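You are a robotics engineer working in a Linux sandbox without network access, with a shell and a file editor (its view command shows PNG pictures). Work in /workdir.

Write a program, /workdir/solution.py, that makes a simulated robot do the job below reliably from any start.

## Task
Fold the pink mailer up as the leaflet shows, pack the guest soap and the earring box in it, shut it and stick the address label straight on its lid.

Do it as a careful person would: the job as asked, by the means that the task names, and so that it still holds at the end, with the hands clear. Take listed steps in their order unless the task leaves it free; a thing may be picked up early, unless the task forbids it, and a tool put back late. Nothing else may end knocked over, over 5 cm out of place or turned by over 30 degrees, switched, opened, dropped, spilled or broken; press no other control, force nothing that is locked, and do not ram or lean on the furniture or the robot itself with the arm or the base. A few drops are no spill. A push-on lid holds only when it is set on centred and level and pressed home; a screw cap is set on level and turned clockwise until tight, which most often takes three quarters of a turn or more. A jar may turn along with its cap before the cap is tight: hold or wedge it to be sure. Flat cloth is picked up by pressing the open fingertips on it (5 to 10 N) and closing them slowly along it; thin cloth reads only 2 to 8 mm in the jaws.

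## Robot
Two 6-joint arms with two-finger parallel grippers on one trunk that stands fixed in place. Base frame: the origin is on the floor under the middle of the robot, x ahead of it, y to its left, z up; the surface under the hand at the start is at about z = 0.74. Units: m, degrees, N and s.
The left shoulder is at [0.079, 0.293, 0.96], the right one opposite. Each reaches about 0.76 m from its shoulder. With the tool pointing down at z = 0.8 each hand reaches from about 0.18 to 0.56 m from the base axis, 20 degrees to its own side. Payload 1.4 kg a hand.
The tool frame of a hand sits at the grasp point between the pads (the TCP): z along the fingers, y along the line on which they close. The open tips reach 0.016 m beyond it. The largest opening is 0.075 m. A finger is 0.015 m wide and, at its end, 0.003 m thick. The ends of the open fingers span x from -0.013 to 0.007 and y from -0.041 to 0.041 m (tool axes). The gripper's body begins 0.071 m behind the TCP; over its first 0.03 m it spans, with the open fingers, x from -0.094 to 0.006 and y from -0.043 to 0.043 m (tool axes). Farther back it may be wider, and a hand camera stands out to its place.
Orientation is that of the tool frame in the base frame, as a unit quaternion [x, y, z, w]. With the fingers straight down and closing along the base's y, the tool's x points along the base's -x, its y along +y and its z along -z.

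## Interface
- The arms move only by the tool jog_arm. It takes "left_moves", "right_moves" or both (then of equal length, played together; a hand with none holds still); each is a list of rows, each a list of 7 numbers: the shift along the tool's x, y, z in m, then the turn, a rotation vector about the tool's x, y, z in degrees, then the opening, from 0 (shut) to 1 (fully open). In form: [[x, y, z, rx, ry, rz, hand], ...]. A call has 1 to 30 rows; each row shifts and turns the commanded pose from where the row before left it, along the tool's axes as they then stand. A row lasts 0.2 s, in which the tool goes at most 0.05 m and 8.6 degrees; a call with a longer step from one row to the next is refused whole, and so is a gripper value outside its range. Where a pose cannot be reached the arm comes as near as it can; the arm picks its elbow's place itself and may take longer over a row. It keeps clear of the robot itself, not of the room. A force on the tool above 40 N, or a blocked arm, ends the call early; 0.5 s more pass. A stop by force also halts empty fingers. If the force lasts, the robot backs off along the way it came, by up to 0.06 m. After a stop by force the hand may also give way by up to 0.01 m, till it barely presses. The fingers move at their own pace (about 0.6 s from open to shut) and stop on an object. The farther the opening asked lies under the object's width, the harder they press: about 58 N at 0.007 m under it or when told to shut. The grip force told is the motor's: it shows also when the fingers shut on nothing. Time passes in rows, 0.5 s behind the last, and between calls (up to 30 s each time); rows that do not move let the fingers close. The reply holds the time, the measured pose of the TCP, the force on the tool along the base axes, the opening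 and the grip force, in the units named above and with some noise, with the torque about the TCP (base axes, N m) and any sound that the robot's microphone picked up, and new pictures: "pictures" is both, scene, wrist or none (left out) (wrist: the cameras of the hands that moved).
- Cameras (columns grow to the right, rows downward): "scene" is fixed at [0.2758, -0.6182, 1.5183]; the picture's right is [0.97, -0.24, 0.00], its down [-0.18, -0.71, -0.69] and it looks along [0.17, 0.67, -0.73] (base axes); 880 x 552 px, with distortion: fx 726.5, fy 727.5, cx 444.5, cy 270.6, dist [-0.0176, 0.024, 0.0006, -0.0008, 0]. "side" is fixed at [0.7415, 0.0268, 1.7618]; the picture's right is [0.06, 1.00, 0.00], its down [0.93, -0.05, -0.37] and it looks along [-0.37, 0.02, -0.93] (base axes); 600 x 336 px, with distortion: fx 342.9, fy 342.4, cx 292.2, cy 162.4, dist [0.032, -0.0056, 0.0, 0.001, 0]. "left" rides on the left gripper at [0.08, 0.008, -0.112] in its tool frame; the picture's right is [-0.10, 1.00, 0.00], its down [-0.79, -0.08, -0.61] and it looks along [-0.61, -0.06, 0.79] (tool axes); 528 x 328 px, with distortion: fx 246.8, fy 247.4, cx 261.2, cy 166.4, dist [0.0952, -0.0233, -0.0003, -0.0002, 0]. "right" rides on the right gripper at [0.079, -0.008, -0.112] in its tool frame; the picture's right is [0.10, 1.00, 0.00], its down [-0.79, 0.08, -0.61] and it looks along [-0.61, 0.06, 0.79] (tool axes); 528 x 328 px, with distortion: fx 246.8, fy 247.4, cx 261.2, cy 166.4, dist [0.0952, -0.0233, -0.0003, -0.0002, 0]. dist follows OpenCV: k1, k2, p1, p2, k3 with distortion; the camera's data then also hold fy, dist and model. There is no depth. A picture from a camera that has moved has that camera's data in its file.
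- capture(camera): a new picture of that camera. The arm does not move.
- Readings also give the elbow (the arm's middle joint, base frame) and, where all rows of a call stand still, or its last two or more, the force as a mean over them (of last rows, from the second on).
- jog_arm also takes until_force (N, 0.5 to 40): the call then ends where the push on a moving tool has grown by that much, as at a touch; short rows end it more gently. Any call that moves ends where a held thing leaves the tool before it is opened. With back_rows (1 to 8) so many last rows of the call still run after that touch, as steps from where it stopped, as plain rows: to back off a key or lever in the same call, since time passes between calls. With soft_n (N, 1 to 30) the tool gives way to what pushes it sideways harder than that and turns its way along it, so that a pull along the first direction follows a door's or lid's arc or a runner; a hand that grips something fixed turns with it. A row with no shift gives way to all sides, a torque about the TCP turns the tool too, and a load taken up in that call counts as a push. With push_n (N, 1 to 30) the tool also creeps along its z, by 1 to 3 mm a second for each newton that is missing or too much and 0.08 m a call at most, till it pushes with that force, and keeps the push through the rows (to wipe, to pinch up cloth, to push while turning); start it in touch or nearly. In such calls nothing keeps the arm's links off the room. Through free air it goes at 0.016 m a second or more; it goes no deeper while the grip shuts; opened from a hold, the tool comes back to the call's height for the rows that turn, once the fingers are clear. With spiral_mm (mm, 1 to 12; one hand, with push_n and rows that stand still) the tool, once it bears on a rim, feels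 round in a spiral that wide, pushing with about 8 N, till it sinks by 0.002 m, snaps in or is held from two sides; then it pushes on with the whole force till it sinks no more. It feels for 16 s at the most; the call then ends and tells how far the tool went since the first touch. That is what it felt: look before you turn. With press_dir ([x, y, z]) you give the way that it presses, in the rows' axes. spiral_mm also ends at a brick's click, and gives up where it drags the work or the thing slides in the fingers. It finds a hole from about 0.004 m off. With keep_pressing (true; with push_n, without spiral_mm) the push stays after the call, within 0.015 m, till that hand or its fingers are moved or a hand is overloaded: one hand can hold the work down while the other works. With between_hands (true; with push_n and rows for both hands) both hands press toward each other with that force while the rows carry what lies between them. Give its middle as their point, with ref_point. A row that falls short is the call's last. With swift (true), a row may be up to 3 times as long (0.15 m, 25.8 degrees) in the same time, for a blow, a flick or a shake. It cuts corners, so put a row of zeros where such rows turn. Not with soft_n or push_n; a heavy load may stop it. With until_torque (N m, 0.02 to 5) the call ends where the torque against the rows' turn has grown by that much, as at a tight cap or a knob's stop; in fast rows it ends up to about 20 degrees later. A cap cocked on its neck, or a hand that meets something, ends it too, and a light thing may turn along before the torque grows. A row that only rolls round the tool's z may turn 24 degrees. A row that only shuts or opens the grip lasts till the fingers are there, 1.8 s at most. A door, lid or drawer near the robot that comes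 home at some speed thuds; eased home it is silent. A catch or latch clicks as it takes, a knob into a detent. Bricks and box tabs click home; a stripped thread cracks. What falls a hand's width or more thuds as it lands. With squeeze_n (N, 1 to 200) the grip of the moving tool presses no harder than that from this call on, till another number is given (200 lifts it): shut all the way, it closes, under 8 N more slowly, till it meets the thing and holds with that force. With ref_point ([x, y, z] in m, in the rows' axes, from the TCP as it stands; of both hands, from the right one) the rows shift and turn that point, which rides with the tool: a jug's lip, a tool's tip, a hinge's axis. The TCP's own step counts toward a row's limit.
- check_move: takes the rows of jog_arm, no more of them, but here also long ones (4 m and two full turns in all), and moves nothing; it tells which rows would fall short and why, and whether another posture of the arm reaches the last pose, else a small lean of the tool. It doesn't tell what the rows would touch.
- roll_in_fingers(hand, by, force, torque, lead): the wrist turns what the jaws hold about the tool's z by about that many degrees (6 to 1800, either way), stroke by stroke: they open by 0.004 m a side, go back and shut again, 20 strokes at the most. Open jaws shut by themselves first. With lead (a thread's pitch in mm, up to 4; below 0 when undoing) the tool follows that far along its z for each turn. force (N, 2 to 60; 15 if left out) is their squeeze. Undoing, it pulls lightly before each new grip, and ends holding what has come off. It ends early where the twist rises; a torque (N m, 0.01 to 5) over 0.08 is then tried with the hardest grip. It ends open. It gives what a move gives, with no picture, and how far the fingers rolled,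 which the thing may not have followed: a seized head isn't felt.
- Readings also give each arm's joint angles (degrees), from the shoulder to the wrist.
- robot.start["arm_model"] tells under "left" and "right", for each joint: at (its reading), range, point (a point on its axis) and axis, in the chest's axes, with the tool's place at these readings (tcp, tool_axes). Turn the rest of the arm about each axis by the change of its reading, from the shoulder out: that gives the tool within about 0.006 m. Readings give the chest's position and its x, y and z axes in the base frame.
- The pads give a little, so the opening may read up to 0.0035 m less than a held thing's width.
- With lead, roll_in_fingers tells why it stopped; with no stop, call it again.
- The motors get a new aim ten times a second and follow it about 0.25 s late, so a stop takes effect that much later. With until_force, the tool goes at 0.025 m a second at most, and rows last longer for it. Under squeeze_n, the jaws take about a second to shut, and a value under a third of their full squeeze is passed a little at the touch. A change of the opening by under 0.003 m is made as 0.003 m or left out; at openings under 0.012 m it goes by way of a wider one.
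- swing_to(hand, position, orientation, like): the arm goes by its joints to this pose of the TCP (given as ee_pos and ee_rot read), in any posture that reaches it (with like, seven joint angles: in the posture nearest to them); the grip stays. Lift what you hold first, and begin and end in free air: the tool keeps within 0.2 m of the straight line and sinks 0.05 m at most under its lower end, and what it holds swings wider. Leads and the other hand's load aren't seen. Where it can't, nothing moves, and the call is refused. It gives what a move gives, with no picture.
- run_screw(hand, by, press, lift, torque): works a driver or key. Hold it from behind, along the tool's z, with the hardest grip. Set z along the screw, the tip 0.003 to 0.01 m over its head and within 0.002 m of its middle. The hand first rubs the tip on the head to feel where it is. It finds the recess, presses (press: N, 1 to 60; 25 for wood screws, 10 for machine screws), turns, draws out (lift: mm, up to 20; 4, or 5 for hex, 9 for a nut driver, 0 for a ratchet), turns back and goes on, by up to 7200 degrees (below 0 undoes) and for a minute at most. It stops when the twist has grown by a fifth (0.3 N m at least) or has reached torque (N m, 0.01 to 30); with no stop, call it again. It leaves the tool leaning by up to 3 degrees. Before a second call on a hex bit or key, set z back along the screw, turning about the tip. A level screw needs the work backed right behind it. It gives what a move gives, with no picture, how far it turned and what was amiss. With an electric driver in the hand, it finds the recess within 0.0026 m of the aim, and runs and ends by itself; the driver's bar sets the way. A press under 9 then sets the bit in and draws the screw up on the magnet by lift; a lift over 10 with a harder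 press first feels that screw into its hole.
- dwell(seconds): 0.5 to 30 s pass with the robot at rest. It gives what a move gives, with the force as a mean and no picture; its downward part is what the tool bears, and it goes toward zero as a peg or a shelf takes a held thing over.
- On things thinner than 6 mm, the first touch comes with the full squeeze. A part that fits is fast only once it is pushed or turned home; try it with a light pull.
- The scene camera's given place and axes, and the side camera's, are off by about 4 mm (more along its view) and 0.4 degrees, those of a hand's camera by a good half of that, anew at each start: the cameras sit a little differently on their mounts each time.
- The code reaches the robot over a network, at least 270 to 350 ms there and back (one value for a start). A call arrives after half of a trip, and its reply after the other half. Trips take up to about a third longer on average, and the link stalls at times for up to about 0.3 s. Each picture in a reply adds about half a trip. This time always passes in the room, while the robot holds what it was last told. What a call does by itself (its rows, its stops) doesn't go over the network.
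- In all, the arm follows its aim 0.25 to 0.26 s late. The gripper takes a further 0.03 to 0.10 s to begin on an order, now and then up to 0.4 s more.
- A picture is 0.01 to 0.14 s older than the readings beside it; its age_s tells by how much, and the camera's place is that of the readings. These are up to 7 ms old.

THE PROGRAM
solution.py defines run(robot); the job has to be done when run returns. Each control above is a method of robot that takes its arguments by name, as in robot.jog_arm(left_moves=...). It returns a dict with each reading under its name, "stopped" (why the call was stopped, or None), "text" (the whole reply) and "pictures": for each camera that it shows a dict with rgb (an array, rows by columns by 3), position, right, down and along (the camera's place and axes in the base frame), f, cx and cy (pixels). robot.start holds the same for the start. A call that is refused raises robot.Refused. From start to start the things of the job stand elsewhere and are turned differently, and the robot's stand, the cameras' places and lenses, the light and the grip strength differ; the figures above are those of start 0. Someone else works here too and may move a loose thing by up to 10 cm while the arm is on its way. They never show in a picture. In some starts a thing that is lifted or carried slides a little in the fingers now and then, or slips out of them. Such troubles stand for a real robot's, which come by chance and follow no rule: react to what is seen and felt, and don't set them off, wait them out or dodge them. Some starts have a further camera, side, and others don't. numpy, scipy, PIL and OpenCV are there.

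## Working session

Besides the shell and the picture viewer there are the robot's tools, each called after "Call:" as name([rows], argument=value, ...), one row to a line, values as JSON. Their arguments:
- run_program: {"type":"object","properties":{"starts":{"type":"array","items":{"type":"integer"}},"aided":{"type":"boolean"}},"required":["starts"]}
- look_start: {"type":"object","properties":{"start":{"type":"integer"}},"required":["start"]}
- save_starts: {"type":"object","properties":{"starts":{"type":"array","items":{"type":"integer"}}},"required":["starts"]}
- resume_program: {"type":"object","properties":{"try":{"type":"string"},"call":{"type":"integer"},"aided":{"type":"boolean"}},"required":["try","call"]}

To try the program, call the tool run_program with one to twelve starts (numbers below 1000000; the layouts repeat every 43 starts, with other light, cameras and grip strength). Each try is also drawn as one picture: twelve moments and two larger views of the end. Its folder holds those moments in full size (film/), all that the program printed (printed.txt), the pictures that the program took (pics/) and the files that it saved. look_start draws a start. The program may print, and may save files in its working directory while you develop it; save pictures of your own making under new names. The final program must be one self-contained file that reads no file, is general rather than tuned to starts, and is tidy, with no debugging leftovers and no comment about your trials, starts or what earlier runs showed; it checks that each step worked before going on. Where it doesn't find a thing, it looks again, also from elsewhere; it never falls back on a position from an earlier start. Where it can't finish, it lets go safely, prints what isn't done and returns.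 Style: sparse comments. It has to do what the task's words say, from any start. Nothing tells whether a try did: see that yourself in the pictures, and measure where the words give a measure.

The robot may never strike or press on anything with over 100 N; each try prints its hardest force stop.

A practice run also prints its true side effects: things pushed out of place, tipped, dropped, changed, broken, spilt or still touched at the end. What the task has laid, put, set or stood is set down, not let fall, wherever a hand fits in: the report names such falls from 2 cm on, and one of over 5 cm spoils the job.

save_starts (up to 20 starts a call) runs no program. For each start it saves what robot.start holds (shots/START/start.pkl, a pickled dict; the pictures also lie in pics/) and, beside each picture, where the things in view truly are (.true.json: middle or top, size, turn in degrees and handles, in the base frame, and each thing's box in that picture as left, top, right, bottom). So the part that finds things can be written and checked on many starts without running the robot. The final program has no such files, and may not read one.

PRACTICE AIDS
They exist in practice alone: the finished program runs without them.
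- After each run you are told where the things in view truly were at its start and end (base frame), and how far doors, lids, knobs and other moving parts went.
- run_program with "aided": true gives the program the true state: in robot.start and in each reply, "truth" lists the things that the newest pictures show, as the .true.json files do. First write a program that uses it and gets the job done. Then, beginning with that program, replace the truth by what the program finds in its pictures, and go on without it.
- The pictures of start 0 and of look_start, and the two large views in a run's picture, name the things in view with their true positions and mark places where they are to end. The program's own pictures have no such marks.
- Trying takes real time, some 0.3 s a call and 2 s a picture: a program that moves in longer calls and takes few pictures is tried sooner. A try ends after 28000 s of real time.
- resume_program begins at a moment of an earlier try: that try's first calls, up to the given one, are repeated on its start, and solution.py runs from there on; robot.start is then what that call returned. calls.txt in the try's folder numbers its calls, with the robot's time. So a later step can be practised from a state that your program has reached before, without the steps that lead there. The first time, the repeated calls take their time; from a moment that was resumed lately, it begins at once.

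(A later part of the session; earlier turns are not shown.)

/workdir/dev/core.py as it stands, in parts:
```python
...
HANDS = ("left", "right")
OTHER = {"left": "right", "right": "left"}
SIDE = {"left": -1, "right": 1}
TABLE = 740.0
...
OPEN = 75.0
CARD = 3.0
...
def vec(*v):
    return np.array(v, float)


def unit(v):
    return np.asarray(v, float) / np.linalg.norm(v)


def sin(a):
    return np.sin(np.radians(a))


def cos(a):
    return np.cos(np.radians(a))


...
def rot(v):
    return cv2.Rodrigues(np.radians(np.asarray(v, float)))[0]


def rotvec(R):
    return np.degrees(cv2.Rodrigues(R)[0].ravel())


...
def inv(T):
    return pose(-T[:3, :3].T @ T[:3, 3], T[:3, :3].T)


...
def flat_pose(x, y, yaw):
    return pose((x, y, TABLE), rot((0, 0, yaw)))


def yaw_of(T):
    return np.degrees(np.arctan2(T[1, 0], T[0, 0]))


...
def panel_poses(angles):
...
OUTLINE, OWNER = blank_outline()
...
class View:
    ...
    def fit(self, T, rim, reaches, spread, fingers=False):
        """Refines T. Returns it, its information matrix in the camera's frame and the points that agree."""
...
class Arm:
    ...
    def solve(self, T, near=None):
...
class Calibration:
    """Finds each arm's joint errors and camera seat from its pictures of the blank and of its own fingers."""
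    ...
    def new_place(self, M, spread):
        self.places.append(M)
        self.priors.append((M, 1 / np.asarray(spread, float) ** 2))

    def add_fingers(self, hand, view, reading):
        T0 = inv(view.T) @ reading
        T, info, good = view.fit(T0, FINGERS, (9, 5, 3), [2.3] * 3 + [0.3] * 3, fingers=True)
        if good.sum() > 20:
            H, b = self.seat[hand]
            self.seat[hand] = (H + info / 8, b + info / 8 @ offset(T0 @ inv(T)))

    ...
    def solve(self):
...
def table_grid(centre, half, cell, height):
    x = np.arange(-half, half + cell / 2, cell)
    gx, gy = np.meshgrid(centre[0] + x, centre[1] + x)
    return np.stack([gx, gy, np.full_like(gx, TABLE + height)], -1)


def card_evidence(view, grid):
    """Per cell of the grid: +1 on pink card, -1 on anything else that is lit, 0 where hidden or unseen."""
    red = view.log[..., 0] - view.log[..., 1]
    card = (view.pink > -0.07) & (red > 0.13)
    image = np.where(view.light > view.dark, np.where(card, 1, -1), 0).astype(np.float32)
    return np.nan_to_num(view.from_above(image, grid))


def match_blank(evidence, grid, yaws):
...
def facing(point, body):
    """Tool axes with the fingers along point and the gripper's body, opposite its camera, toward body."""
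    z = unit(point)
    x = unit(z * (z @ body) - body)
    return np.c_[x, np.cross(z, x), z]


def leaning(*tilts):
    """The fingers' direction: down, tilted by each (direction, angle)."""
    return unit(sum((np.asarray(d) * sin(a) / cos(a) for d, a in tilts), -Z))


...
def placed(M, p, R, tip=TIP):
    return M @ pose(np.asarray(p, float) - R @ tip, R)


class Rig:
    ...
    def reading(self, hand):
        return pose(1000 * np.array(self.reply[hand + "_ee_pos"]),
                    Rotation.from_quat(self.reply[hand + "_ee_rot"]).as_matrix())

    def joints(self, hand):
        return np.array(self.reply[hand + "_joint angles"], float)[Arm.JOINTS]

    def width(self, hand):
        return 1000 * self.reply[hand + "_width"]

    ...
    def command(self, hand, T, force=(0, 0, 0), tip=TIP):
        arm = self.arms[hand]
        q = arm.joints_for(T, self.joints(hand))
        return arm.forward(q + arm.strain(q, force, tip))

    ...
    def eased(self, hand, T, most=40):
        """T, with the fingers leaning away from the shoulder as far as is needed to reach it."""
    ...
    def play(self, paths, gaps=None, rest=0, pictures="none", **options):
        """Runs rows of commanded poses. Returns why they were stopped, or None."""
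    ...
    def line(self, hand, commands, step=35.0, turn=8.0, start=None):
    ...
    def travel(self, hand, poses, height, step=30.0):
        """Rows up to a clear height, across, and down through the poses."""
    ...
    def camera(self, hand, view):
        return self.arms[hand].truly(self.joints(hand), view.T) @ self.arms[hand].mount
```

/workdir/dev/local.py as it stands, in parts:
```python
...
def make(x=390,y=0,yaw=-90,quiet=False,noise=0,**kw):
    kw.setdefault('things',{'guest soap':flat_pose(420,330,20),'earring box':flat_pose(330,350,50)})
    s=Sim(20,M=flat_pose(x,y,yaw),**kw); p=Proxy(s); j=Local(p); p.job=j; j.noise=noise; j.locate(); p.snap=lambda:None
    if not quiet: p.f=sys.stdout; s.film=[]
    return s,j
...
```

```bash
cd /workdir && cat dev/sim.py dev/local.py dev/sheet.py
```

```text
"dev only: rough local stand-in (own MuJoCo model) for trying motions quickly"
import sys; sys.path.insert(0,'/workdir/dev')
from core import *
import mujoco, common, copy
LONG={'front':'front wall','back':'back wall','lid':'lid','tuck':'tuck flap'}
for h in HANDS:
    for a,b in (('front ear','front ear'),('back ear','back ear'),('lid wing','wing'),('outer wall','wall'),('wall top','top'),('inner wall','inner')): LONG[f'{h} {b}']=f'{h} {a}'
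S=lambda v:' '.join(f'{x:.7g}' for x in np.ravel(v))
quat=lambda R:Rotation.from_matrix(R).as_quat()[[3,0,1,2]]
K=vec(270,400,300,17,14,9); PHI=vec(.05,.2,.1,.6,.6,.7)
def prism(shape,z0,z1): return np.array([(x,y,z) for x,y in shape for z in (z0,z1)])/1000
class Sim:
    class Refused(Exception): pass
    def __init__(s,start=20,M=None,seed=0,err=0.0,keep=0.55,mu=1.3,mucard=0.35,tc=0.006,errors=None,things=None,angles=None,impratio=10,noslip=0,low=-30,pics=False):
        st,TR=common.load(start); s.rng=rng=np.random.default_rng(seed); s.st=st; s.keep=keep; s.pics=pics
        class R: start=st
        rig=Rig(R); s.arms=rig.arms; s.aim=dict(rig.aim); s.q={h:s.arms[h].solve(s.aim[h],rig.joints(h)) for h in HANDS}
        s.err=errors or {h:rng.normal(size=6)*err*vec(.4,.3,.3,1,1,1) for h in HANDS}
        t=TR['pink mailer']; M=flat_pose(1000*t['centre'][0],1000*t['centre'][1],t['yaw']) if M is None else M
        A=[];W=[];ACT=[]
        def mesh(n,V): A.append(f'<mesh name="{n}" vertex="{S(V)}"/>'); return f'type="mesh" mesh="{n}"'
        def panel(name,origin):
            par,pt,ax,shape=PANELS[name]; o=np.zeros(2) if par is None else np.array(pt,float); sh=np.array(shape,float)
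            area=cv2.contourArea(sh.astype(np.float32))*1e-6; n=name.replace(' ','_')
            if par is None: x=f'<body name="base" pos="{S(at(M,(0,0,1.5))/1000)}" quat="{S(quat(M[:3,:3]))}"><freejoint/>'
            else:
                d=(sh-o)@np.cross(Z,ax)[:2]; L=np.ptp(sh[abs(d)<.01]@ax[:2]); k=0.015*L/96
                x=f'<body name="{n}" pos="{S(np.r_[o-origin,0]/1000)}"><joint name="{n}" axis="{S(ax)}" range="{low} 178" stiffness="{k}" damping="{k*0.04}" armature="3e-6" solreflimit="0.004 1"/>'
            x+=f'<geom name="{n}" {mesh(n,prism(sh-o,-1.5,1.5))} mass="{area*0.45}" friction="{mucard}" rgba=".9 .6 .7 1" contype="1" conaffinity="7"/>'
            return x+''.join(panel(c,o) for c in PANELS if PANELS[c][0]==name)+'</body>'
        W.append(panel('base',np.zeros(2)))
        s.things=things or {n:flat_pose(1000*TR[n]['centre'][0],1000*TR[n]['centre'][1],TR[n]['yaw']) for n in ('guest soap','earring box')}
        for n,size,m,c in (('guest soap',(35,22.5,9),.06,'.9 .8 .3 1'),('earring box',(25,25,9),.02,'.2 .6 .6 1')):
            T=s.things[n]; W.append(f'<body name="{n}" pos="{S(at(T,(0,0,9))/1000)}" quat="{S(quat(T[:3,:3]))}"><freejoint/><geom name="{n}" type="box" size="{S(vec(*size)/1000)}" mass="{m}" friction="0.5" rgba="{c}" contype="1" conaffinity="7"/></body>')
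        for h in HANDS:
            arm=s.arms[h]; x='';last=np.zeros(3); P=arm.points
            for i in range(6):
                x+=f'<body gravcomp="1" pos="{S((P[i]-last)/1000)}"><joint name="{h}{i}" axis="{S(arm.axes[i])}" ref="{arm.home[i]}" armature="{(.2,.2,.1,.01,.005,.003)[i]}" damping="{K[i]*0.08}" frictionloss="{K[i]*np.radians(PHI[i])}" solreffriction="0.004 1" solimpfriction="0.99 0.999 0.001"/><inertial pos="0 0 0" mass="{(.5,1,1,.6,.4,.3)[i]}" diaginertia=".001 .001 .001"/>'; last=P[i]
                if 1<=i<5: x+=f'<geom name="{h} link{i}" type="capsule" fromto="0 0 0 {S((P[i+1]-P[i])/1000)}" size="0.036" class="arm"/>'
                ACT.append(f'<position joint="{h}{i}" kp="{K[i]}"/>')
            x+=f'<body name="{h}" gravcomp="1" pos="{S((arm.tool[:3,3]-last)/1000)}" quat="{S(quat(arm.tool[:3,:3]))}"><inertial pos="-.04 0 -.1" mass=".5" diaginertia=".001 .001 .001"/>'
            x+=f'<geom name="{h} palm" type="box" pos="-.044 0 -.086" size=".05 .043 .015" class="arm"/><geom name="{h} motor" type="cylinder" pos="-.043 0 -.134" size=".033 .033" class="arm"/><geom name="{h} cam" type="box" pos=".088 0 -.126" size=".014 .02 .012" class="arm"/><geom name="{h} stalk" type="capsule" fromto="0 0 -.125 .075 0 -.128" size=".007" class="arm"/>'
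            for k,sg in enumerate((1,-1)):
                x+=f'<body gravcomp="1"><joint name="{h}f{k}" type="slide" axis="0 {sg} 0" range="0 0.0375" armature="0.3" damping="100"/><inertial pos="0 0 -.03" mass=".05" diaginertia="1e-4 1e-4 1e-4"/>'
                for m,secs in enumerate((((16,-6,5.5,3),(11,-10,7,3.4),(0,-18,7,4.6),(-10,-24.5,7.5,6.4)),((-10,-24.5,7.5,6.4),(-71,-65,8,28)))):
                    V=[(xx,sg*y,z) for z,a,b,t in secs for xx in (a,b) for y in (0,t)]
                    x+=f'<geom name="{h} finger{k}{m}" {mesh(f"{h}{k}{m}",np.array(V)/1000)} class="arm"/>'
                x+='</body>'; ACT.append(f'<position joint="{h}f{k}" kp="16000" forcerange="-58 58"/>')
            W.append(x+'</body>'*7)
        EQ=''.join(f'<joint joint1="{h}f0" joint2="{h}f1" solref="0.004 1"/>' for h in HANDS)
        xml=f'''<mujoco><option timestep="0.001" integrator="implicitfast" cone="elliptic" impratio="{impratio}" noslip_iterations="{noslip}"><flag multiccd="enable"/></option>
<default><geom solref="{tc} 1" solimp="0.95 0.99 0.001"/><default class="arm"><geom contype="2" conaffinity="0" friction="{mu}" rgba=".25 .25 .28 1" mass="0"/></default></default>
<asset>{''.join(A)}</asset><worldbody><geom name="table" type="plane" pos="0 0 .74" size="2 2 1" friction="0.35" contype="4" conaffinity="3" rgba=".8 .65 .4 1"/>{''.join(W)}</worldbody><equality>{EQ}</equality><actuator>{''.join(ACT)}</actuator></mujoco>'''
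        s.m=m=mujoco.MjModel.from_xml_string(xml); s.d=d=mujoco.MjData(m)
        s.names=[n for n in PANELS if n!='base']; s.hq=np.array([m.joint(n.replace(' ','_')).qposadr[0] for n in s.names]); s.hj=np.array([m.joint(n.replace(' ','_')).id for n in s.names]); s.rest=np.zeros(len(s.names))
        s.jq={h:np.array([m.joint(f'{h}{i}').qposadr[0] for i in range(6)]) for h in HANDS}; s.fq={h:m.joint(h+'f0').qposadr[0] for h in HANDS}
        s.lag={h:[] for h in HANDS}; s.gap={h:75. for h in HANDS}; s.gaim=dict(s.gap); s.squeeze={h:58 for h in HANDS}; s.latched=set(); s.sounds=[]; s.frames=[]; s.film=None; s.hits={}; s.peak=0
        for h in HANDS: d.qpos[s.jq[h]]=np.radians(s.q[h]+s.err[h]); d.qpos[s.fq[h]:s.fq[h]+2]=.0375
        for n,a in (angles or {}).items(): i=s.names.index(n); s.rest[i]=a; d.qpos[s.hq[i]]=np.radians(a)
        s.advance(0.3,s.q,s.q); s.start={**st,**s.reply()}; s.start['pictures']={}
    def advance(s,dur,q0,q1):
        m,d=s.m,s.d; n=int(round(dur/0.01))
        for i in range(n):
            for k,h in enumerate(HANDS):
                s.lag[h].append(q0[h]+(q1[h]-q0[h])*(i+1)/n); s.lag[h]=s.lag[h][-12:]; d.ctrl[8*k:8*k+6]=np.radians(s.lag[h][0]+s.err[h]); s.gap[h]+=np.clip(s.gaim[h]-s.gap[h],-1.25,1.25); d.ctrl[8*k+6:8*k+8]=(s.gap[h]-(3 if s.gaim[h]==0 else 0))/2000
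            m.qpos_spring[s.hq]=np.radians(s.rest); mujoco.mj_step(m,d,10); a=np.degrees(d.qpos[s.hq])
            free=np.array([n.split()[0] not in s.latched or n.split()[-1] not in('wall','top','inner') for n in s.names]) if s.latched else True
            s.rest=np.where(free,np.minimum(np.maximum(s.rest,np.where(a>9,s.keep*(a-9),-99)),a+9),s.rest)
            if i%5==0:
                for h in HANDS:
                    I=[s.names.index(f'{h} {x}') for x in('wall','top','inner')]
                    if h not in s.latched and a[I[0]]>80 and a[I].sum()>255:
                        x=at(panel_poses(dict(zip(s.names,a)))[h+' inner'],(SIDE[h]*221,0,1.5))
                        if abs(x[0])>85 and x[2]<6: s.latched.add(h); s.rest[I]=90; m.jnt_stiffness[s.hj[I]]*=60; m.dof_damping[m.jnt_dofadr[s.hj[I]]]*=10; s.sounds.append('click')
                for c in d.contact[:d.ncon] if s.film is not None else ():
                    a,b=sorted((m.geom(c.geom1).name,m.geom(c.geom2).name),key=lambda n:' ' not in n or not n.startswith(HANDS))
                    if a.startswith(HANDS) and ' ' in a: s.hits[(a.rstrip('01') if 'link' in a else a[:-1] if 'finger' in a else a,b)]=1
        if s.film is not None: s.frames.append((len(s.film),d.time,d.qpos.copy()))
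    def force(s,h):
        m,d=s.m,s.d; F=np.zeros(3); f=np.zeros(6)
        for i,c in enumerate(d.contact[:d.ncon]):
            for g,sg in ((c.geom1,-1),(c.geom2,1)):
                if m.geom(g).name.startswith(h+' '): mujoco.mj_contactForce(m,d,i,f); F+=sg*c.frame.reshape(3,3).T@f[:3]
        return F
    def body(s,n): b=s.d.body(n); return pose(b.xpos*1000,b.xmat.reshape(3,3))
    def mailer(s): return s.body('base')@pose((0,0,-1.5))
    def angles(s): return dict(zip(s.names,np.degrees(s.d.qpos[s.hq])))
    def reply(s,stopped=None):
        r=dict(clock=s.d.time,stopped=stopped,pictures={},text='')
        for h in HANDS:
            q=np.degrees(s.d.qpos[s.jq[h]])-s.err[h]; T=s.arms[h].forward(q)
            r.update({h+'_ee_pos':T[:3,3]/1000,h+'_ee_rot':Rotation.from_matrix(T[:3,:3]).as_quat(),h+'_joint angles':np.insert(q,2,0),h+'_contact_force':s.force(h),h+'_moment':np.zeros(3),h+'_width':2*s.d.qpos[s.fq[h]]})
        info=lambda n,T:dict(name=n,centre=T[:3,3]/1000,yaw=yaw_of(T),tilt=int(np.degrees(np.arccos(min(1,T[2,2])))))
        r['truth']=[info('pink mailer',s.body('base'))]+[info(n,s.body(n)) for n in s.things]+[dict(name='pink mailer '+LONG[n],now=a) for n,a in s.angles().items()]
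        if s.sounds: r['sound']=' '.join(s.sounds); s.sounds=[]
        if s.hits: r['hits']=' '.join(sorted(f"{a[0]}.{a.split()[1].replace('finger','f')}>{''.join(w[0] for w in b.split('_')).upper() if '_' in b else b[:5]}" for a,b in s.hits)); s.hits={}
        return r
    def jog_arm(s,left_moves=None,right_moves=None,pictures='none',squeeze_n=None):
        rows={h:v for h,v in zip(HANDS,(left_moves,right_moves)) if v}; n=len(next(iter(rows.values()))); assert 0<n<=30
        if s.film is not None: s.film.append(n)
        for h in rows:
            if squeeze_n: k=8*HANDS.index(h); s.m.actuator_forcerange[k+6:k+8]=vec(-1,1)*min(squeeze_n,58)
        s.advance(0.2,s.q,s.q); short=None
        for i in range(n):
            q=dict(s.q)
            for h,v in rows.items():
                row=np.array(v[i]); assert np.linalg.norm(row[:3])<=0.05 and np.linalg.norm(row[3:6])<=8.6,row
                s.aim[h]=s.aim[h]@nudge(row[:6]*[1000,1000,1000,1,1,1]); s.gaim[h]=row[6]*75
                try: q[h]=s.arms[h].joints_for(s.aim[h],q[h],-0.3)
                except Unreachable: short=f'{h} row {i+1}'
            s.advance(0.2,s.q,q); s.q=q; s.peak=max(s.peak,*(np.linalg.norm(s.force(h)) for h in rows))
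        s.advance(0.45,s.q,s.q); r=s.reply(); s.advance(0.2,s.q,s.q)
        if short: r['out of reach']=short
        if s.peak>38: r['hits']=r.get('hits','')+f' FORCE {s.peak:.0f}'
        s.peak=0
        return r
    def dwell(s,seconds): s.advance(seconds,s.q,s.q); return s.reply()
    def save(s): return copy.deepcopy({k:getattr(s,k) for k in('aim','q','rest','gap','gaim','latched')}),s.d.qpos.copy(),s.m.jnt_stiffness.copy(),s.m.dof_damping.copy()
    def load(s,x): s.lag={h:[] for h in HANDS}; s.__dict__.update(copy.deepcopy(x[0])); s.d.qpos[:]=x[1]; s.d.qvel[:]=0; s.m.jnt_stiffness[:]=x[2]; s.m.dof_damping[:]=x[3]; s.advance(0.05,s.q,s.q)
    def rays(s,eye,V):
        n=len(V); g=np.zeros(n,np.int32); t=np.zeros(n); N=np.zeros(3*n)
        mujoco.mj_multiRay(s.m,s.d,eye/1000,V.ravel(),None,1,-1,g,t,N,n,10.); N=N.reshape(-1,3)
        return g,t,s.m.geom_rgba[g,:3]*(0.62+0.38*N@unit((-.3,.45,.8)))[:,None]*(g>=0)[:,None]
    def shot(s,M,target,frm,span=260,w=300,hh=225,dist=900):
        eye=at(M,np.array(target)+dist*unit(frm)); z=unit(at(M,target)-eye); x=unit(np.cross(z,Z)); y=np.cross(z,x)
        u,v=np.meshgrid(np.arange(w)-w/2,np.arange(hh)-hh/2); V=z+(u[...,None]*x+v[...,None]*y)*span/w/dist
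        g,t,c=s.rays(eye,V.reshape(-1,3)); im=(c.reshape(hh,w,3)*255).astype(np.uint8); g=g.reshape(hh,w)
        im[:-1,:-1][(g[:-1,:-1]!=g[1:,:-1])|(g[:-1,:-1]!=g[:-1,1:])]//=2
        return im
    def sheet(s,M,calls,target,frm,count=15,span=260,name='out/a.png'):
        F=[f for f in s.frames if f[0] in calls]; F=[F[i] for i in sorted(set(np.linspace(0,len(F)-1,count).round().astype(int)))]; keep=s.d.qpos.copy(); ims=[]
        for c,t,q in F:
            s.d.qpos[:]=q; mujoco.mj_kinematics(s.m,s.d); im=s.shot(M,target,frm,span); cv2.putText(im,f'{c} {t:.1f}',(4,14),0,.45,(255,255,0),1); ims.append(im)
        s.d.qpos[:]=keep; mujoco.mj_forward(s.m,s.d); W=5 if len(ims)>12 else 4; ims+=[ims[0]*0]*(-len(ims)%W)
        common.save('/workdir/'+name,np.vstack([np.hstack(ims[i:i+W]) for i in range(0,len(ims),W)]))
"run job scripts in the stand-in; perception is replaced by the truth plus noise"
import sys; sys.path.insert(0,'/workdir/dev')
from harness import *
from sim import Sim
from job import *
os.makedirs('/tmp/dry',exist_ok=True); os.chdir('/tmp/dry')
class Local(Job):
    noise=0
    def locate(j,*a,**k):
        s=j.robot.rb; M=s.mailer(); n=s.rng.normal(size=3)*j.noise*[1,1,.4]; j.M=flat_pose(M[0,3]+n[0],M[1,3]+n[1],yaw_of(M)+n[2])
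def make(x=390,y=0,yaw=-90,quiet=False,noise=0,**kw):
    kw.setdefault('things',{'guest soap':flat_pose(420,330,20),'earring box':flat_pose(330,350,50)})
    s=Sim(20,M=flat_pose(x,y,yaw),**kw); p=Proxy(s); j=Local(p); p.job=j; j.noise=noise; j.locate(); p.snap=lambda:None
    if not quiet: p.f=sys.stdout; s.film=[]
    return s,j
def angles(s): return {short(n):round(v) for n,v in s.angles().items() if abs(v)>1.5}
import sys,glob,pickle; sys.path.insert(0,'/workdir/dev')
from common import *
# sheet.py run cams [calls]
run=sorted(glob.glob(f'/workdir/runs/{sys.argv[1]}*'))[0]; L=pickle.load(open(run+'/log.pkl','rb'))
cams=[{'s':'scene','l':'left','r':'right','d':'side'}[c] for c in sys.argv[2]]
sel=eval(sys.argv[3]) if len(sys.argv)>3 else None
ims=[]
for r in L:
    if sel is not None and r['n'] not in sel: continue
    for c in cams:
        if c not in r.get('pictures',{}): continue
        p=r['pictures'][c]; im=p['rgb']
        if c in('scene','side'):
            u,v=project(p,r['M'][:3,3]+[0,0,0.05]).astype(int); d=np.linalg.norm(p['position']-r['M'][:3,3]); w=int(0.22*p['f']/d); hh=int(w*328/528)
            im=cv2.copyMakeBorder(im,400,400,400,400,0)[v+400-hh:v+400+hh,u+400-w:u+400+w]
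        im=cv2.resize(im,(440,273),interpolation=cv2.INTER_AREA if im.shape[1]>440 else cv2.INTER_CUBIC)
        cv2.putText(im,f"{r['n']} {c[0]} {r['tag']}",(5,16),0,0.5,(255,255,0),1); ims.append(im)
W=3 if len(cams)==3 or len(ims)<7 else 4
ims+=[ims[0]*0]*(-len(ims)%W)
save('/workdir/out/a.png',np.vstack([np.hstack(ims[i:i+W]) for i in range(0,len(ims),W)]))
```

View /workdir/out/leaf.png

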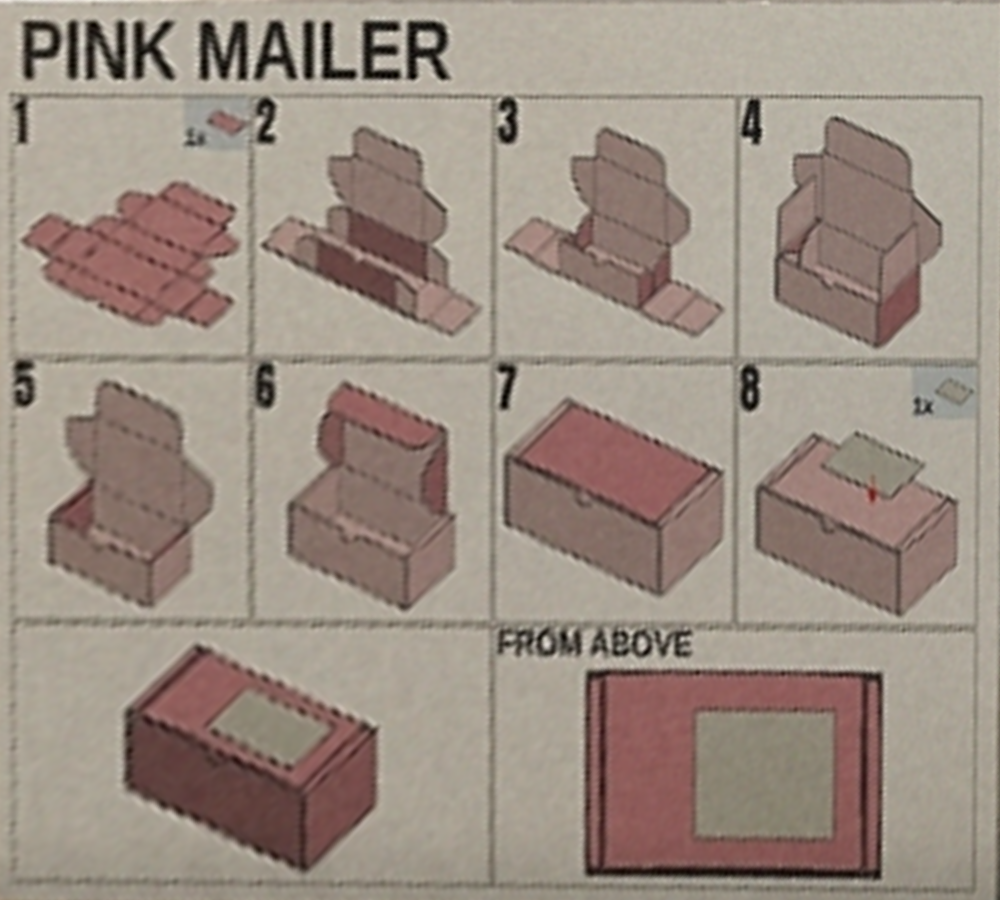

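View /workdir/start0/pics/000_scene.png

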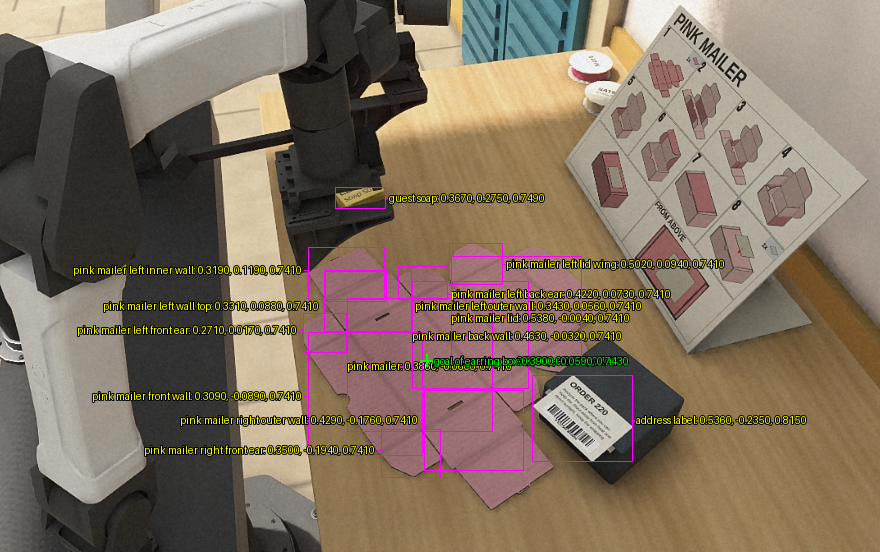

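```bash
cd /workdir && for s in 20 18 61 63; do echo == $s; grep -E "pinch_up|overfold" runs/021_start$s/log.txt | cut -c1-170; done; ls runs/021_start63 runs/021_start63/film; cat runs/021_start63/calls.txt | head -20
```

```text
== 20
6 20s pinch_up:108 l[-116.1   75.3   17.9] F[0 0 0] w69.9 M(7,3,-1) 
7 22s pinch_up:110 l[-114.    75.4    1.4] F[ 0  2 11] w69.9 M(7,3,-1) 
8 29s pinch_up:111 l[-112.2   75.9    1.4] F[-1 -1 10] w57.1 M(3,3,-1) 
9 32s pinch_up:115 l[-97.2  77.9  11.9] F[6 3 7] w21.8 M(3,2,-2) 
10 33s pinch_up:117 l[-106.5   83.5   57.4] F[ 2  3 -2] w75.0 M(3,3,-2) 
11 38s overfold:129 l[-137.7   81.9   15.1] F[ 0 -1  2] w30.2 r[133.   17.9   5.8] F[ 2 -4 13] w0.0 M(7,3,-1) 
15 53s pinch_up:108 l[-33.1 -87.1  17.4] F[0 0 2] w75.0 M(7,2,-1) 
16 55s pinch_up:110 l[-31.6 -86.3   3.6] F[-1 -2 10] w75.0 M(7,2,-1) 
17 61s pinch_up:111 l[-31.7 -84.1   3.5] F[1 1 8] w63.4 M(7,1,-1) 
18 64s pinch_up:115 l[-31.2 -68.1  16.7] F[-1 -3  6] w38.0 M(7,5,-0) 
19 65s pinch_up:117 l[-27.2 -73.2  61.3] F[ 2  1 -2] w75.0 M(8,5,-0) 
20 70s overfold:129 l[ -35.4 -114.3   13.4] F[ -3 -10  11] w29.8 r[136.2  16.8   7. ] F[ 2 -3  6] w0.0 M(7,3,-1)  STOP row 17 (left hand): the force on the tool passed it
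24 81s pinch_up:108 r[190.9   0.1  15.1] F[-1  0  2] w75.0 M(6,1,-2) 
25 83s pinch_up:110 r[190.2   1.    2.9] F[-1  1 14] w75.0 M(6,1,-2) 
26 89s pinch_up:111 r[189.4   1.    3.1] F[ 1 -2 14] w67.4 M(8,1,-2) 
27 93s pinch_up:115 r[175.9   3.3  19.4] F[ 2 -4  6] w35.1 M(7,-0,-1) RI=12
28 94s pinch_up:117 r[180.5   8.5  61.3] F[ 0  1 -2] w75.0 M(7,-0,-1) RI=12
== 18
6 20s pinch_up:108 l[-112.2   76.9   15.5] F[0 0 2] w70.0 M(-10,-1,2) 
7 22s pinch_up:110 l[-110.8   78.6    4.9] F[-2 -2 15] w69.8 M(-10,-1,2) 
8 28s pinch_up:111 l[-109.9   78.5    4.8] F[ 0  0 14] w67.4 M(-11,-1,2) 
9 31s pinch_up:115 l[-91.6  82.   21.9] F[ 0 -3 11] w38.9 M(-12,-0,2) 
10 32s pinch_up:117 l[-99.3  83.9  62.2] F[ 3  4 -2] w74.6 M(-12,-0,2) 
11 36s overfold:129 l[-140.3   79.4   16.4] F[0 0 2] w30.1 r[133.4  14.8   4.2] F[ 4 -5 22] w0.0 M(-11,-1,2) 
15 51s pinch_up:108 l[-30.4 -87.5  16.3] F[0 0 2] w74.7 M(-10,-1,2) 
16 53s pinch_up:110 l[-31.1 -85.6   5.1] F[-1 -2 18] w74.4 M(-10,-1,2) 
17 59s pinch_up:111 l[-30.4 -83.8   5.2] F[-2 -3 16] w65.5 M(-10,-2,2) 
18 62s pinch_up:115 l[-28.6 -65.2  21.3] F[-1 -1 12] w36.4 M(-10,-3,2) 
19 64s pinch_up:117 l[-27.  -74.1  63.8] F[ 0 -1 -2] w75.0 M(-10,-5,2) 
20 66s overfold:129 l[ -20.1 -102.5   71.3] F[ 3  3 -2] w30.5 r[137.5  18.9   9.2] F[0 0 2] w0.0 M(-10,-1,2)  !! left hand out of reach: row 11 (row 11: the arm would mee
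24 79s pinch_up:108 r[192.1  -1.   15.5] F[0 0 1] w74.9 M(-10,-1,2) 
25 81s pinch_up:110 r[191.8  -0.2   2.5] F[ 0 -3  8] w74.9 M(-10,-1,2) 
26 87s pinch_up:111 r[191.3  -0.3   2.5] F[ 2 -2  9] w67.7 M(-9,-1,3) 
27 90s pinch_up:115 r[179.4   0.4  21.4] F[ 3 -2  6] w56.6 M(-14,-3,3) RI=11 RT=-1
28 92s pinch_up:117 r[180.5   7.   63.5] F[ 0  1 -2] w74.9 M(-15,-2,4) RI=11 RT=-1
== 61
6 20s pinch_up:108 l[-113.9   76.7   16.5] F[0 1 2] w69.9 M(-9,-0,2) 
7 22s pinch_up:110 l[-112.2   76.8    4.1] F[-2 -3 20] w69.9 M(-9,-0,2) 
8 29s pinch_up:111 l[-112.4   76.8    4.2] F[-1 -1 19] w67.8 M(-10,-0,2) 
9 32s pinch_up:115 l[-90.4  79.6  15.2] F[ 0 -2  8] w16.2 M(-13,0,2) 
10 34s pinch_up:117 l[-104.6   83.3   64. ] F[ 0  0 -2] w75.0 M(-13,0,2) 
11 38s overfold:129 l[-139.7   78.4   14.6] F[0 0 2] w30.3 r[133.8  15.9   4.6] F[ 3 -4 22] w0.0 M(-9,-0,2) 
15 53s pinch_up:108 l[-31.8 -88.5  16. ] F[-1  0  1] w74.4 M(-9,-0,2) 
16 54s pinch_up:110 l[-32.9 -86.8   4.4] F[-2 -4 22] w74.1 M(-9,-0,2) 
17 61s pinch_up:111 l[-33.4 -85.6   4.7] F[-1 -1 22] w72.0 M(-9,-1,2) 
18 63s pinch_up:115 l[-30.  -64.7  22.1] F[-1  2 15] w40.8 M(-9,-2,2) 
19 65s pinch_up:117 l[-26.1 -74.3  65.1] F[ 1  1 -2] w74.7 M(-9,-3,2) 
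20 68s overfold:129 l[ -22.8 -104.8   71.4] F[ 1  3 -1] w30.0 r[139.3  18.3  10.5] F[ 0 -1  2] w0.0 M(-9,-0,2)  !! left hand out of reach: row 11 (row 11: the arm would m
24 81s pinch_up:108 r[191.   -2.9  15.5] F[0 1 2] w75.0 M(-9,-0,2) 
25 83s pinch_up:110 r[191.7  -0.4   2.2] F[ 0 -2 17] w75.0 M(-9,-0,2) 
26 89s pinch_up:111 r[191.9  -0.4   2.3] F[ 0  0 14] w70.5 M(-8,-0,2) 
27 92s pinch_up:115 r[182.7  -0.7  22.7] F[ 0  0 13] w59.4 M(-9,-0,2) RI=37 RT=5
28 94s pinch_up:117 r[180.9   6.9  61.3] F[ 0  1 -2] w74.7 M(-11,0,2) RI=10 RT=-1
== 63
6 20s pinch_up:108 l[-114.5   76.    17.5] F[0 0 2] w70.0 M(4,1,-1) 
7 23s pinch_up:110 l[-113.4   75.2    0.6] F[-1  0 12] w70.0 M(4,1,-1) 
8 29s pinch_up:111 l[-111.8   74.8    0.7] F[-1 -3 11] w54.8 M(1,0,-1) 
9 32s pinch_up:115 l[-103.8   75.2   15.9] F[ 1  1 13] w42.0 M(2,-2,-3) LBE=43
10 33s pinch_up:117 l[-103.6   83.6   55.5] F[-1  2 -2] w75.2 M(3,-1,-3) LBE=17
11 38s overfold:129 l[-139.    78.9   14.7] F[0 0 2] w29.6 r[133.6  17.2   5. ] F[ 1 -1 14] w0.0 M(4,1,-1) LBE=17
15 53s pinch_up:108 l[-33.  -86.7  15.3] F[1 1 3] w74.8 M(5,1,-1) LBE=92
16 55s pinch_up:110 l[-33.5 -85.1   2.8] F[-1 -2 12] w74.8 M(5,1,-1) LBE=92
17 62s pinch_up:111 l[-33.5 -83.8   2.6] F[ 0 -3 13] w65.6 M(5,-1,-1) LBE=92
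18 64s pinch_up:115 l[-35.4 -69.4  16.7] F[-1 -4 10] w43.6 M(4,3,-1) F=15 LBE=92
19 66s pinch_up:117 l[-29.8 -72.4  58.3] F[ 1  1 -2] w75.2 M(5,4,-1) F=15 LBE=92
20 70s overfold:129 l[ -38.3 -115.1   12.3] F[ -8 -18  28] w30.0 r[138.5  17.1   4.5] F[ 1  0 14] w0.0 M(4,1,-1) F=15
24 82s pinch_up:108 r[191.9  -0.7  16. ] F[0 0 2] w75.2 M(3,-1,-1) F=15
25 83s pinch_up:110 r[190.7  -0.2   2. ] F[-1  1 17] w74.8 M(3,-1,-1) F=15
26 90s pinch_up:111 r[190.4   0.1   2. ] F[ 0 -1 17] w66.8 M(5,-1,-1) F=15
27 93s pinch_up:115 r[182.3   1.3  25.3] F[-2  1 18] w56.8 M(4,0,-1) F=15 RI=43
28 94s pinch_up:117 r[181.3   8.3  61.8] F[-1  1 -2] w74.8 M(2,0,-1) F=15 RI=16
runs/021_start63:
calls.txt
film
film.png
log.pkl
log.txt
pics
printed.txt
solution.py
states.pkl

runs/021_start63/film:
00_0s.png
01_6s.png
02_14s.png
03_29s.png
04_38s.png
05_45s.png
06_53s.png
07_61s.png
08_70s.png
09_83s.png
10_90s.png
11_95s.png
1 2.5 s jog_arm
2 5.6 s jog_arm
3 9.8 s jog_arm
4 13.9 s jog_arm
5 16.8 s jog_arm
6 20.5 s jog_arm
7 22.6 s jog_arm
8 29.0 s jog_arm
9 31.6 s jog_arm
10 33.3 s jog_arm
11 37.5 s jog_arm
12 42.0 s jog_arm
13 45.2 s jog_arm
14 48.9 s jog_arm
15 53.0 s jog_arm
16 54.9 s jog_arm
17 61.5 s jog_arm
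18 64.5 s jog_arm
19 66.1 s jog_arm
20 70.4 s jog_arm
```

```bash
cd /workdir
cp dev/job.py dev/job_old.py
cat > dev/job.py <<'EOF'
from core import *


def flat_rim(angles):
    T = panel_poses(angles)
    return OUTLINE[[T[name][2, 2] > 0.9999 for name in OWNER]]


class Stroke:
    """Rows for one hand, laid out in the mailer's frame as the path of one fingertip."""

    def __init__(self, rig, hand, R, side=(0, 0, 0), gap=0.0):
        self.rig, self.hand = rig, hand
        self.finger = np.sign(np.round(R[:, 1] @ side, 3))
        self.p, self.R, self.gap, self.force = None, R, gap, np.zeros(3)
        self.path, self.gaps = [], []

    def tip(self, R, gap):
        return vec(np.clip(-1 - 30 * R[2, 0], -5, 4.5), self.finger * gap / 2, 16)

    def pose(self, p, R, gap):
        return placed(self.rig.M, p, R, self.tip(R, gap))

    def add(self, rows):
        self.path += rows
        self.gaps += [self.gap] * len(rows)
        return self

    def arrive(self, p, height=90, step=25.0):
        self.p = np.asarray(p, float)
        return self.add(self.rig.travel(self.hand, [self.pose(p, self.R, self.gap)], TABLE + height, step))

    def to(self, p=None, R=None, gap=None, force=(0, 0, 0), step=12.0, rows=1):
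        p = self.p if p is None else np.asarray(p, float)
        R, gap = self.R if R is None else R, self.gap if gap is None else gap
        p0, R0, gap0, force0, turn = self.p, self.R, self.gap, self.force, rotvec(R @ self.R.T)
        sizes = np.linalg.norm(p - p0) / step, np.linalg.norm(turn) / 7, abs(gap - gap0) / 20, rows
        count = int(np.ceil(max(sizes) - 1e-6))
        for s in np.arange(1, count + 1) / count:
            self.p, self.R = p0 + s * (p - p0), rot(s * turn) @ R0
            self.gap, self.force = gap0 + s * (gap - gap0), force0 + s * (force - force0)
            T = self.rig.command(self.hand, self.pose(self.p, self.R, self.gap),
                                 self.rig.M[:3, :3] @ self.force, self.tip(self.R, self.gap))
            self.add(self.rig.line(self.hand, [T], 45, 8.4, self.path[-1] if self.path else None))
        return self

    def by(self, d, **how):
        return self.to(self.p + d, **how)

    def wait(self, rows):
        return self.to(force=self.force, rows=rows)


class Crease:
    """A crease of the flat blank, and the upright plane in which its flap is folded."""

    def __init__(self, origin, inward, length):
        self.origin, self.inward, self.length = vec(*origin, 0), inward, length

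    def point(self, u, z):
        return self.origin + u * self.inward + z * Z

    def along(self, angle):
        return Z * sin(angle) - self.inward * cos(angle)

    def arc(self, angle, radius):
        return self.origin + Z * CARD / 2 + radius * self.along(angle)

    def tilted(self, R, tilt):
        return rot(np.cross(self.inward, Z) * tilt) @ R


def upright(body, lean):
    return facing(leaning((body, lean)), body)


class Job(Rig):
    def __init__(self, robot):
        super().__init__(robot)
        self.calibration = Calibration(self.arms)
        self.angles = {}
        self.M = None

    def find_blank(self):
        view = self.view("scene")
        grid = table_grid((430, 0), 400, 8, CARD)
        _, M = match_blank(card_evidence(view, grid), grid, range(0, 360, 6))
        T, _, _ = view.fit(inv(view.T) @ M, OUTLINE, (12, 7, 4, 3), [30] * 3 + [2] * 3)
        M = view.T @ T
        ray = M[:3, 3] - view.T[:3, 3]
        self.M = flat_pose(*(M[:3, 3] + ray * (TABLE - M[2, 3]) / ray[2] / 2)[:2], yaw_of(M))
        self.calibration.new_place(self.M, (7, 7, 0.6))

    def sight(self, hand, rough=False):
        """Adds a hand's picture of the flat parts of the blank to the calibration."""
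        view = self.view(hand)
        given = view.T
        if self.width(hand) > OPEN - 1:
            self.calibration.add_fingers(hand, view, self.reading(hand))
        view.T, M, rim = self.camera(hand, view), self.M, flat_rim(self.angles)
        if rough:
            grid = table_grid(M[:2, 3], 330, 5, CARD)
            _, M = match_blank(card_evidence(view, grid), grid, yaw_of(M) + np.arange(-12, 13, 3))
        reaches = (22, 14, 8, 5, 3, 3) if rough else (12, 7, 4, 3)
        T, info, good = view.fit(inv(view.T) @ M, rim, reaches, [25] * 3 + [5] * 3)
        if good.sum() > 40:
            self.calibration.add(hand, self.joints(hand), given, T, info)

    def calibrate(self):
        for k, (p, lean, body) in enumerate((
                ((170, -40, 170), [], (-0.8, 0.6)),
                ((175, 40, 110), [(-X, 15)], (-1, -0.4)),
                ((120, -110, 110), [(-X, 30)], (0, 1)),
                ((175, -20, 100), [(Y, 30)], (-1, 0.1)))):
            paths = {}
            for h, s in SIDE.items():
                flip = vec(s, 1, 1)
                R = facing(leaning(*lean) * flip, vec(*body, 0) * flip)
                paths[h] = self.travel(h, [self.eased(h, placed(flat_pose(*self.M[:2, 3], -90), p * flip, R))], TABLE + 100)
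            self.play(paths, rest=1, pictures="wrist")
            for h in HANDS:
                self.sight(h, rough=k == 0)
            self.M = self.calibration.solve()

    def locate(self):
        pass

    def run(self, *strokes, **options):
        paths = {s.hand: s.path for s in strokes}
        gaps = {s.hand: [self.gap[s.hand]] + s.gaps for s in strokes}
        for s in strokes:
            s.path, s.gaps = [], []
        return self.play(paths, gaps, **options)

    def pin(self, hand, p, force=9, height=90, body=None):
        """Shut fingers, leaning away from the other hand, that press on the card."""
        inward = -SIDE[hand] * X
        R = facing(leaning((inward, 25), (Y, 12)), inward if body is None else body)
        R = self.M[:3, :3].T @ self.eased(hand, placed(self.M, (*p, CARD), R))[:3, :3]
        stroke = Stroke(self, hand, R).arrive((*p, 14), height)
        return stroke.to((*p, CARD), step=6).to(force=-Z * force, rows=2)

    def aside(self, hand, height=100):
        s = SIDE[hand]
        return Stroke(self, hand, upright(unit((-s, 1, 0)), 10), gap=OPEN).arrive((s * 210, -40, 140), height)

    def flick(self, hand, crease, R, push=4.5, tilt=6, top=55):
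        """Catches a flat flap's cut edge with one fingertip and carries it up until the crease keeps a set."""
        length = crease.length
        stroke = Stroke(self, hand, crease.tilted(R, tilt), -crease.inward, OPEN)
        stroke.arrive(crease.point(-length - 6, 10)).to(crease.point(-length - 6, 0), step=5).to(force=-4 * Z, rows=2)
        self.run(stroke)
        stroke.to(crease.point(-length, 0), force=push * crease.inward - 3 * Z, rows=3)
        stroke.to(force=push * crease.inward, rows=5)
        self.run(stroke)
        for angle in (4, 10, 20, 32, 44, top):
            stroke.to(crease.arc(angle, length) - Z, force=-push * crease.along(angle / 2) * (1 - angle / 150), step=15)
        self.run(stroke, pictures="wrist")
        return stroke.to(crease.arc(top, length + 14), rows=2)

    def overfold(self, stroke, crease, R, tilt=20):
        """Gets under a lifted flap and presses it right over, so that it springs back to about upright."""
        length, radius = crease.length, 0.7 * crease.length
        stroke.to(crease.point(-length - 10, 45), crease.tilted(R, tilt), 35, step=20)
        stroke.to(crease.point(-length - 8, 4), step=16)
        self.run(stroke, pictures="wrist")
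        stroke.to(crease.point(-length + 5, 4))
        for angle in range(20, 171, 15):
            stroke.to(crease.arc(angle, radius), step=14)
        stroke.to(crease.point(radius, 2 * CARD), force=-5 * Z, rows=2)
        self.run(stroke, pictures="wrist")
        for angle in range(160, 60, -20):
            stroke.to(crease.arc(angle, radius + 2), step=18)
        self.run(stroke.to(crease.arc(70, length + 25), step=20), pictures="wrist")

    def fold_back_ear(self, hand, **kw):
        s = SIDE[hand]
        crease, R = Crease((s * 90, 76), -s * X, 49), upright(Y, 10)
        self.run(self.pin(OTHER[hand], (-s * 65, 80)), self.aside(hand))
        self.locate()
        self.overfold(self.flick(hand, crease, R, **kw), crease, R)

    def fold_front(self, hand, **kw):
        s = SIDE[hand]
        crease, R = Crease((s * 55, -51.5), Y, 60.5), upright(-s * X, 15)
        self.run(self.pin(OTHER[hand], (-s * 110, 30)), self.aside(hand))
        self.locate()
        self.overfold(self.flick(hand, crease, R, **kw), crease, R)

    def lift_side(self, hand, **kw):
        s = SIDE[hand]
        crease, R = Crease((s * 161.1, 20), -s * X, 60), upright(Y, 0)
        self.run(self.pin(OTHER[hand], (-s * 40, 20)), self.aside(hand))
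        self.locate()
        self.run(self.flick(hand, crease, R, **kw))
EOF
cat > /tmp/t1.py <<'EOF'
import sys; sys.path.insert(0,'/workdir/dev')
from local import *
s,j=make(410,0,-90,impratio=3)
j.fold_back_ear('left'); j.fold_back_ear('right'); j.fold_front('left'); j.lift_side('left')
EOF
time python3 /tmp/t1.py 2>&1 | cut -c1-200
```

```text
1 5s fold_back_ear:179 l[-208.6  -37.9  142.3] F[0 0 0] w75.0 r[62.4 77.7  5.5] F[0 0 9] w-1.6 M(-0,-0,-0)  !! hits: r.f0>back r.f1>back
2 9s flick:152 l[-107.7   78.5    5.4] F[0 0 5] w75.0 M(-0,0,0)  !! hits: l.f0>table r.f0>back r.f1>back
3 11s flick:155 l[-100.4   79.1    5.8] F[-3  0  0] w75.1 M(1,0,-0)  !! hits: l.f0>LBE l.f0>table r.f0>back r.f1>back
4 14s flick:158 l[-79.6  81.6  45.7] F[-2  0  3] w75.1 M(2,0,-0) LBE=53 !! hits: l.f0>LBE r.f0>back r.f1>back
5 16s overfold:166 l[-132.7   80.3   12. ] F[0 0 0] w35.0 M(2,0,-0) LBE=23 !! hits: l.f0>LBE r.f0>back r.f1>back
6 20s overfold:171 l[-41.5  78.2  11.3] F[0 0 2] w35.0 M(2,0,-0) LBE=178 !! hits: l.f0>LBE r.f0>back r.f1>back
7 23s overfold:174 l[-99.6  82.9  75.7] F[0 0 0] w35.0 M(2,1,-0) LBE=93 !! hits: l.f0>LBE r.f0>back r.f1>back
8 28s fold_back_ear:179 l[-62.8  78.    5.5] F[0 0 9] w-1.5 r[204.  -34.4 140.2] F[0 0 0] w75.0 M(2,-3,-1) LBE=81 !! hits: l.f0>back l.f1>LBE l.f1>back r.f0>back r.f1>back
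9 32s flick:152 r[107.8  78.5   5.4] F[0 0 5] w75.0 M(0,0,-0) LBE=81 !! hits: l.f0>back l.f1>LBE l.f1>back r.f1>table
10 34s flick:155 r[100.3  79.1   5.8] F[3 0 0] w75.1 M(-1,0,0) LBE=82 !! hits: l.f0>back l.f1>LBE l.f1>back r.f1>RBE r.f1>table
11 37s flick:158 r[79.5 81.6 45.5] F[2 0 3] w75.1 M(-2,0,0) LBE=84 RBE=53 !! hits: l.f0>back l.f1>LBE l.f1>back r.f1>RBE
12 39s overfold:166 r[132.7  80.4  11.9] F[0 0 0] w35.0 M(-2,0,0) LBE=84 RBE=23 !! hits: l.f0>back l.f1>LBE l.f1>back r.f1>RBE
13 43s overfold:171 r[41.5 78.1 11.3] F[0 0 2] w35.0 M(-3,0,0) LBE=84 RBE=178 !! hits: l.f0>back l.f1>LBE l.f1>back r.f1>RBE
14 46s overfold:174 r[99.5 82.9 75.7] F[0 0 0] w35.0 M(-3,0,0) LBE=84 RBE=93 !! hits: l.f0>back l.f1>LBE l.f1>back r.f1>RBE
15 51s fold_front:186 l[-204.   -34.3  140.2] F[0 0 0] w75.0 r[107.8  28.1   5.4] F[0 0 9] w-1.6 M(-2,-4,1) LBE=90 RBE=93 RI=-1 RT=1 !! hits: l.f0>back l.f1>LBE l.f1>back r.f0>RW r.f1>RW
16 54s flick:152 l[-52.5 -81.9   5.7] F[0 0 5] w75.0 M(-0,0,0) LBE=90 RBE=93 RI=-1 RT=1 !! hits: l.f1>table r.f0>RW r.f1>RW
17 57s flick:155 l[-52.1 -68.2   7.1] F[-1 -2  0] w75.1 M(-0,5,-2) LBE=90 RBE=93 RI=-1 RT=1 !! hits: l.f1>front l.f1>table r.f0>RW r.f1>RW
18 59s flick:158 l[-49.5 -40.   56.5] F[0 0 0] w75.0 M(-0,8,-3) F=52 LBE=90 LFE=-1 RBE=93 RFE=-1 RI=-1 RT=1 !! hits: l.f1>front r.f0>RW r.f1>RW
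19 62s overfold:166 l[ -49.3 -105.8   11.8] F[0 0 0] w35.0 M(-0,9,-3) F=15 LBE=90 LFE=-1 RBE=93 RFE=-1 RI=-1 RT=1 !! hits: l.f0>front l.f1>front r.f0>RW r.f1>RW
20 66s overfold:171 l[-49.7   8.4  17. ] F[ 0 -2 10] w34.9 M(-1,11,-4) F=167 LBE=90 LFE=-31 RBE=93 RFE=-31 RI=-1 RT=1 !! hits: l.f0>front l.f1>front r.f0>RW r.f1>RW
21 69s overfold:174 l[-46.5 -63.5  89. ] F[0 0 0] w35.0 M(-1,12,-5) F=86 LBE=90 LFE=-22 RBE=93 RFE=-22 RI=-1 RT=1 !! hits: l.f1>front r.f0>RW r.f1>RW
22 72s lift_side:193 l[-207.7  -33.8  139.6] F[0 0 0] w75.0 r[35.2 17.1  5.6] F[0 0 9] w-1.6 M(-0,12,-5) F=86 LBE=90 LFE=-22 RBE=93 RFE=-22 !! hits: r.f0>RW r.f0>base r.f1>RW r.f1>base
23 76s flick:152 l[-191.4   19.6    3.9] F[0 0 4] w75.0 M(-0,0,-0) F=86 LBE=90 LFE=-22 RBE=93 RFE=-22 !! hits: l.f0>table r.f0>base r.f1>base
24 79s flick:155 l[-180.4   19.6    5. ] F[-3  0  0] w75.1 M(1,0,-0) F=86 LBE=90 LFE=-22 LI=-30 LT=13 LW=7 RBE=93 RFE=-22 !! hits: l.f0>LI l.f0>table l.f1>LW r.f0>base r.f1>base
25 81s flick:158 l[-153.3   21.4   51.7] F[-1  0  0] w75.0 M(2,0,-0) F=84 LBE=90 LFE=-30 LI=-30 LT=-30 LW=56 RBE=93 RFE=-22 !! hits: l.f0>LI l.f1>LW r.f0>base r.f1>base
26 82s lift_side:195 l[-163.6   21.    64.3] F[0 0 0] w75.0 M(2,0,-0) F=85 LBE=90 LFE=-26 LI=-15 LT=-14 LW=42 RBE=93 RFE=-22 !! hits: l.f0>LI r.f0>base r.f1>base
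real	0m34.266s
user	0m26.712s
sys	0m0.337s
```

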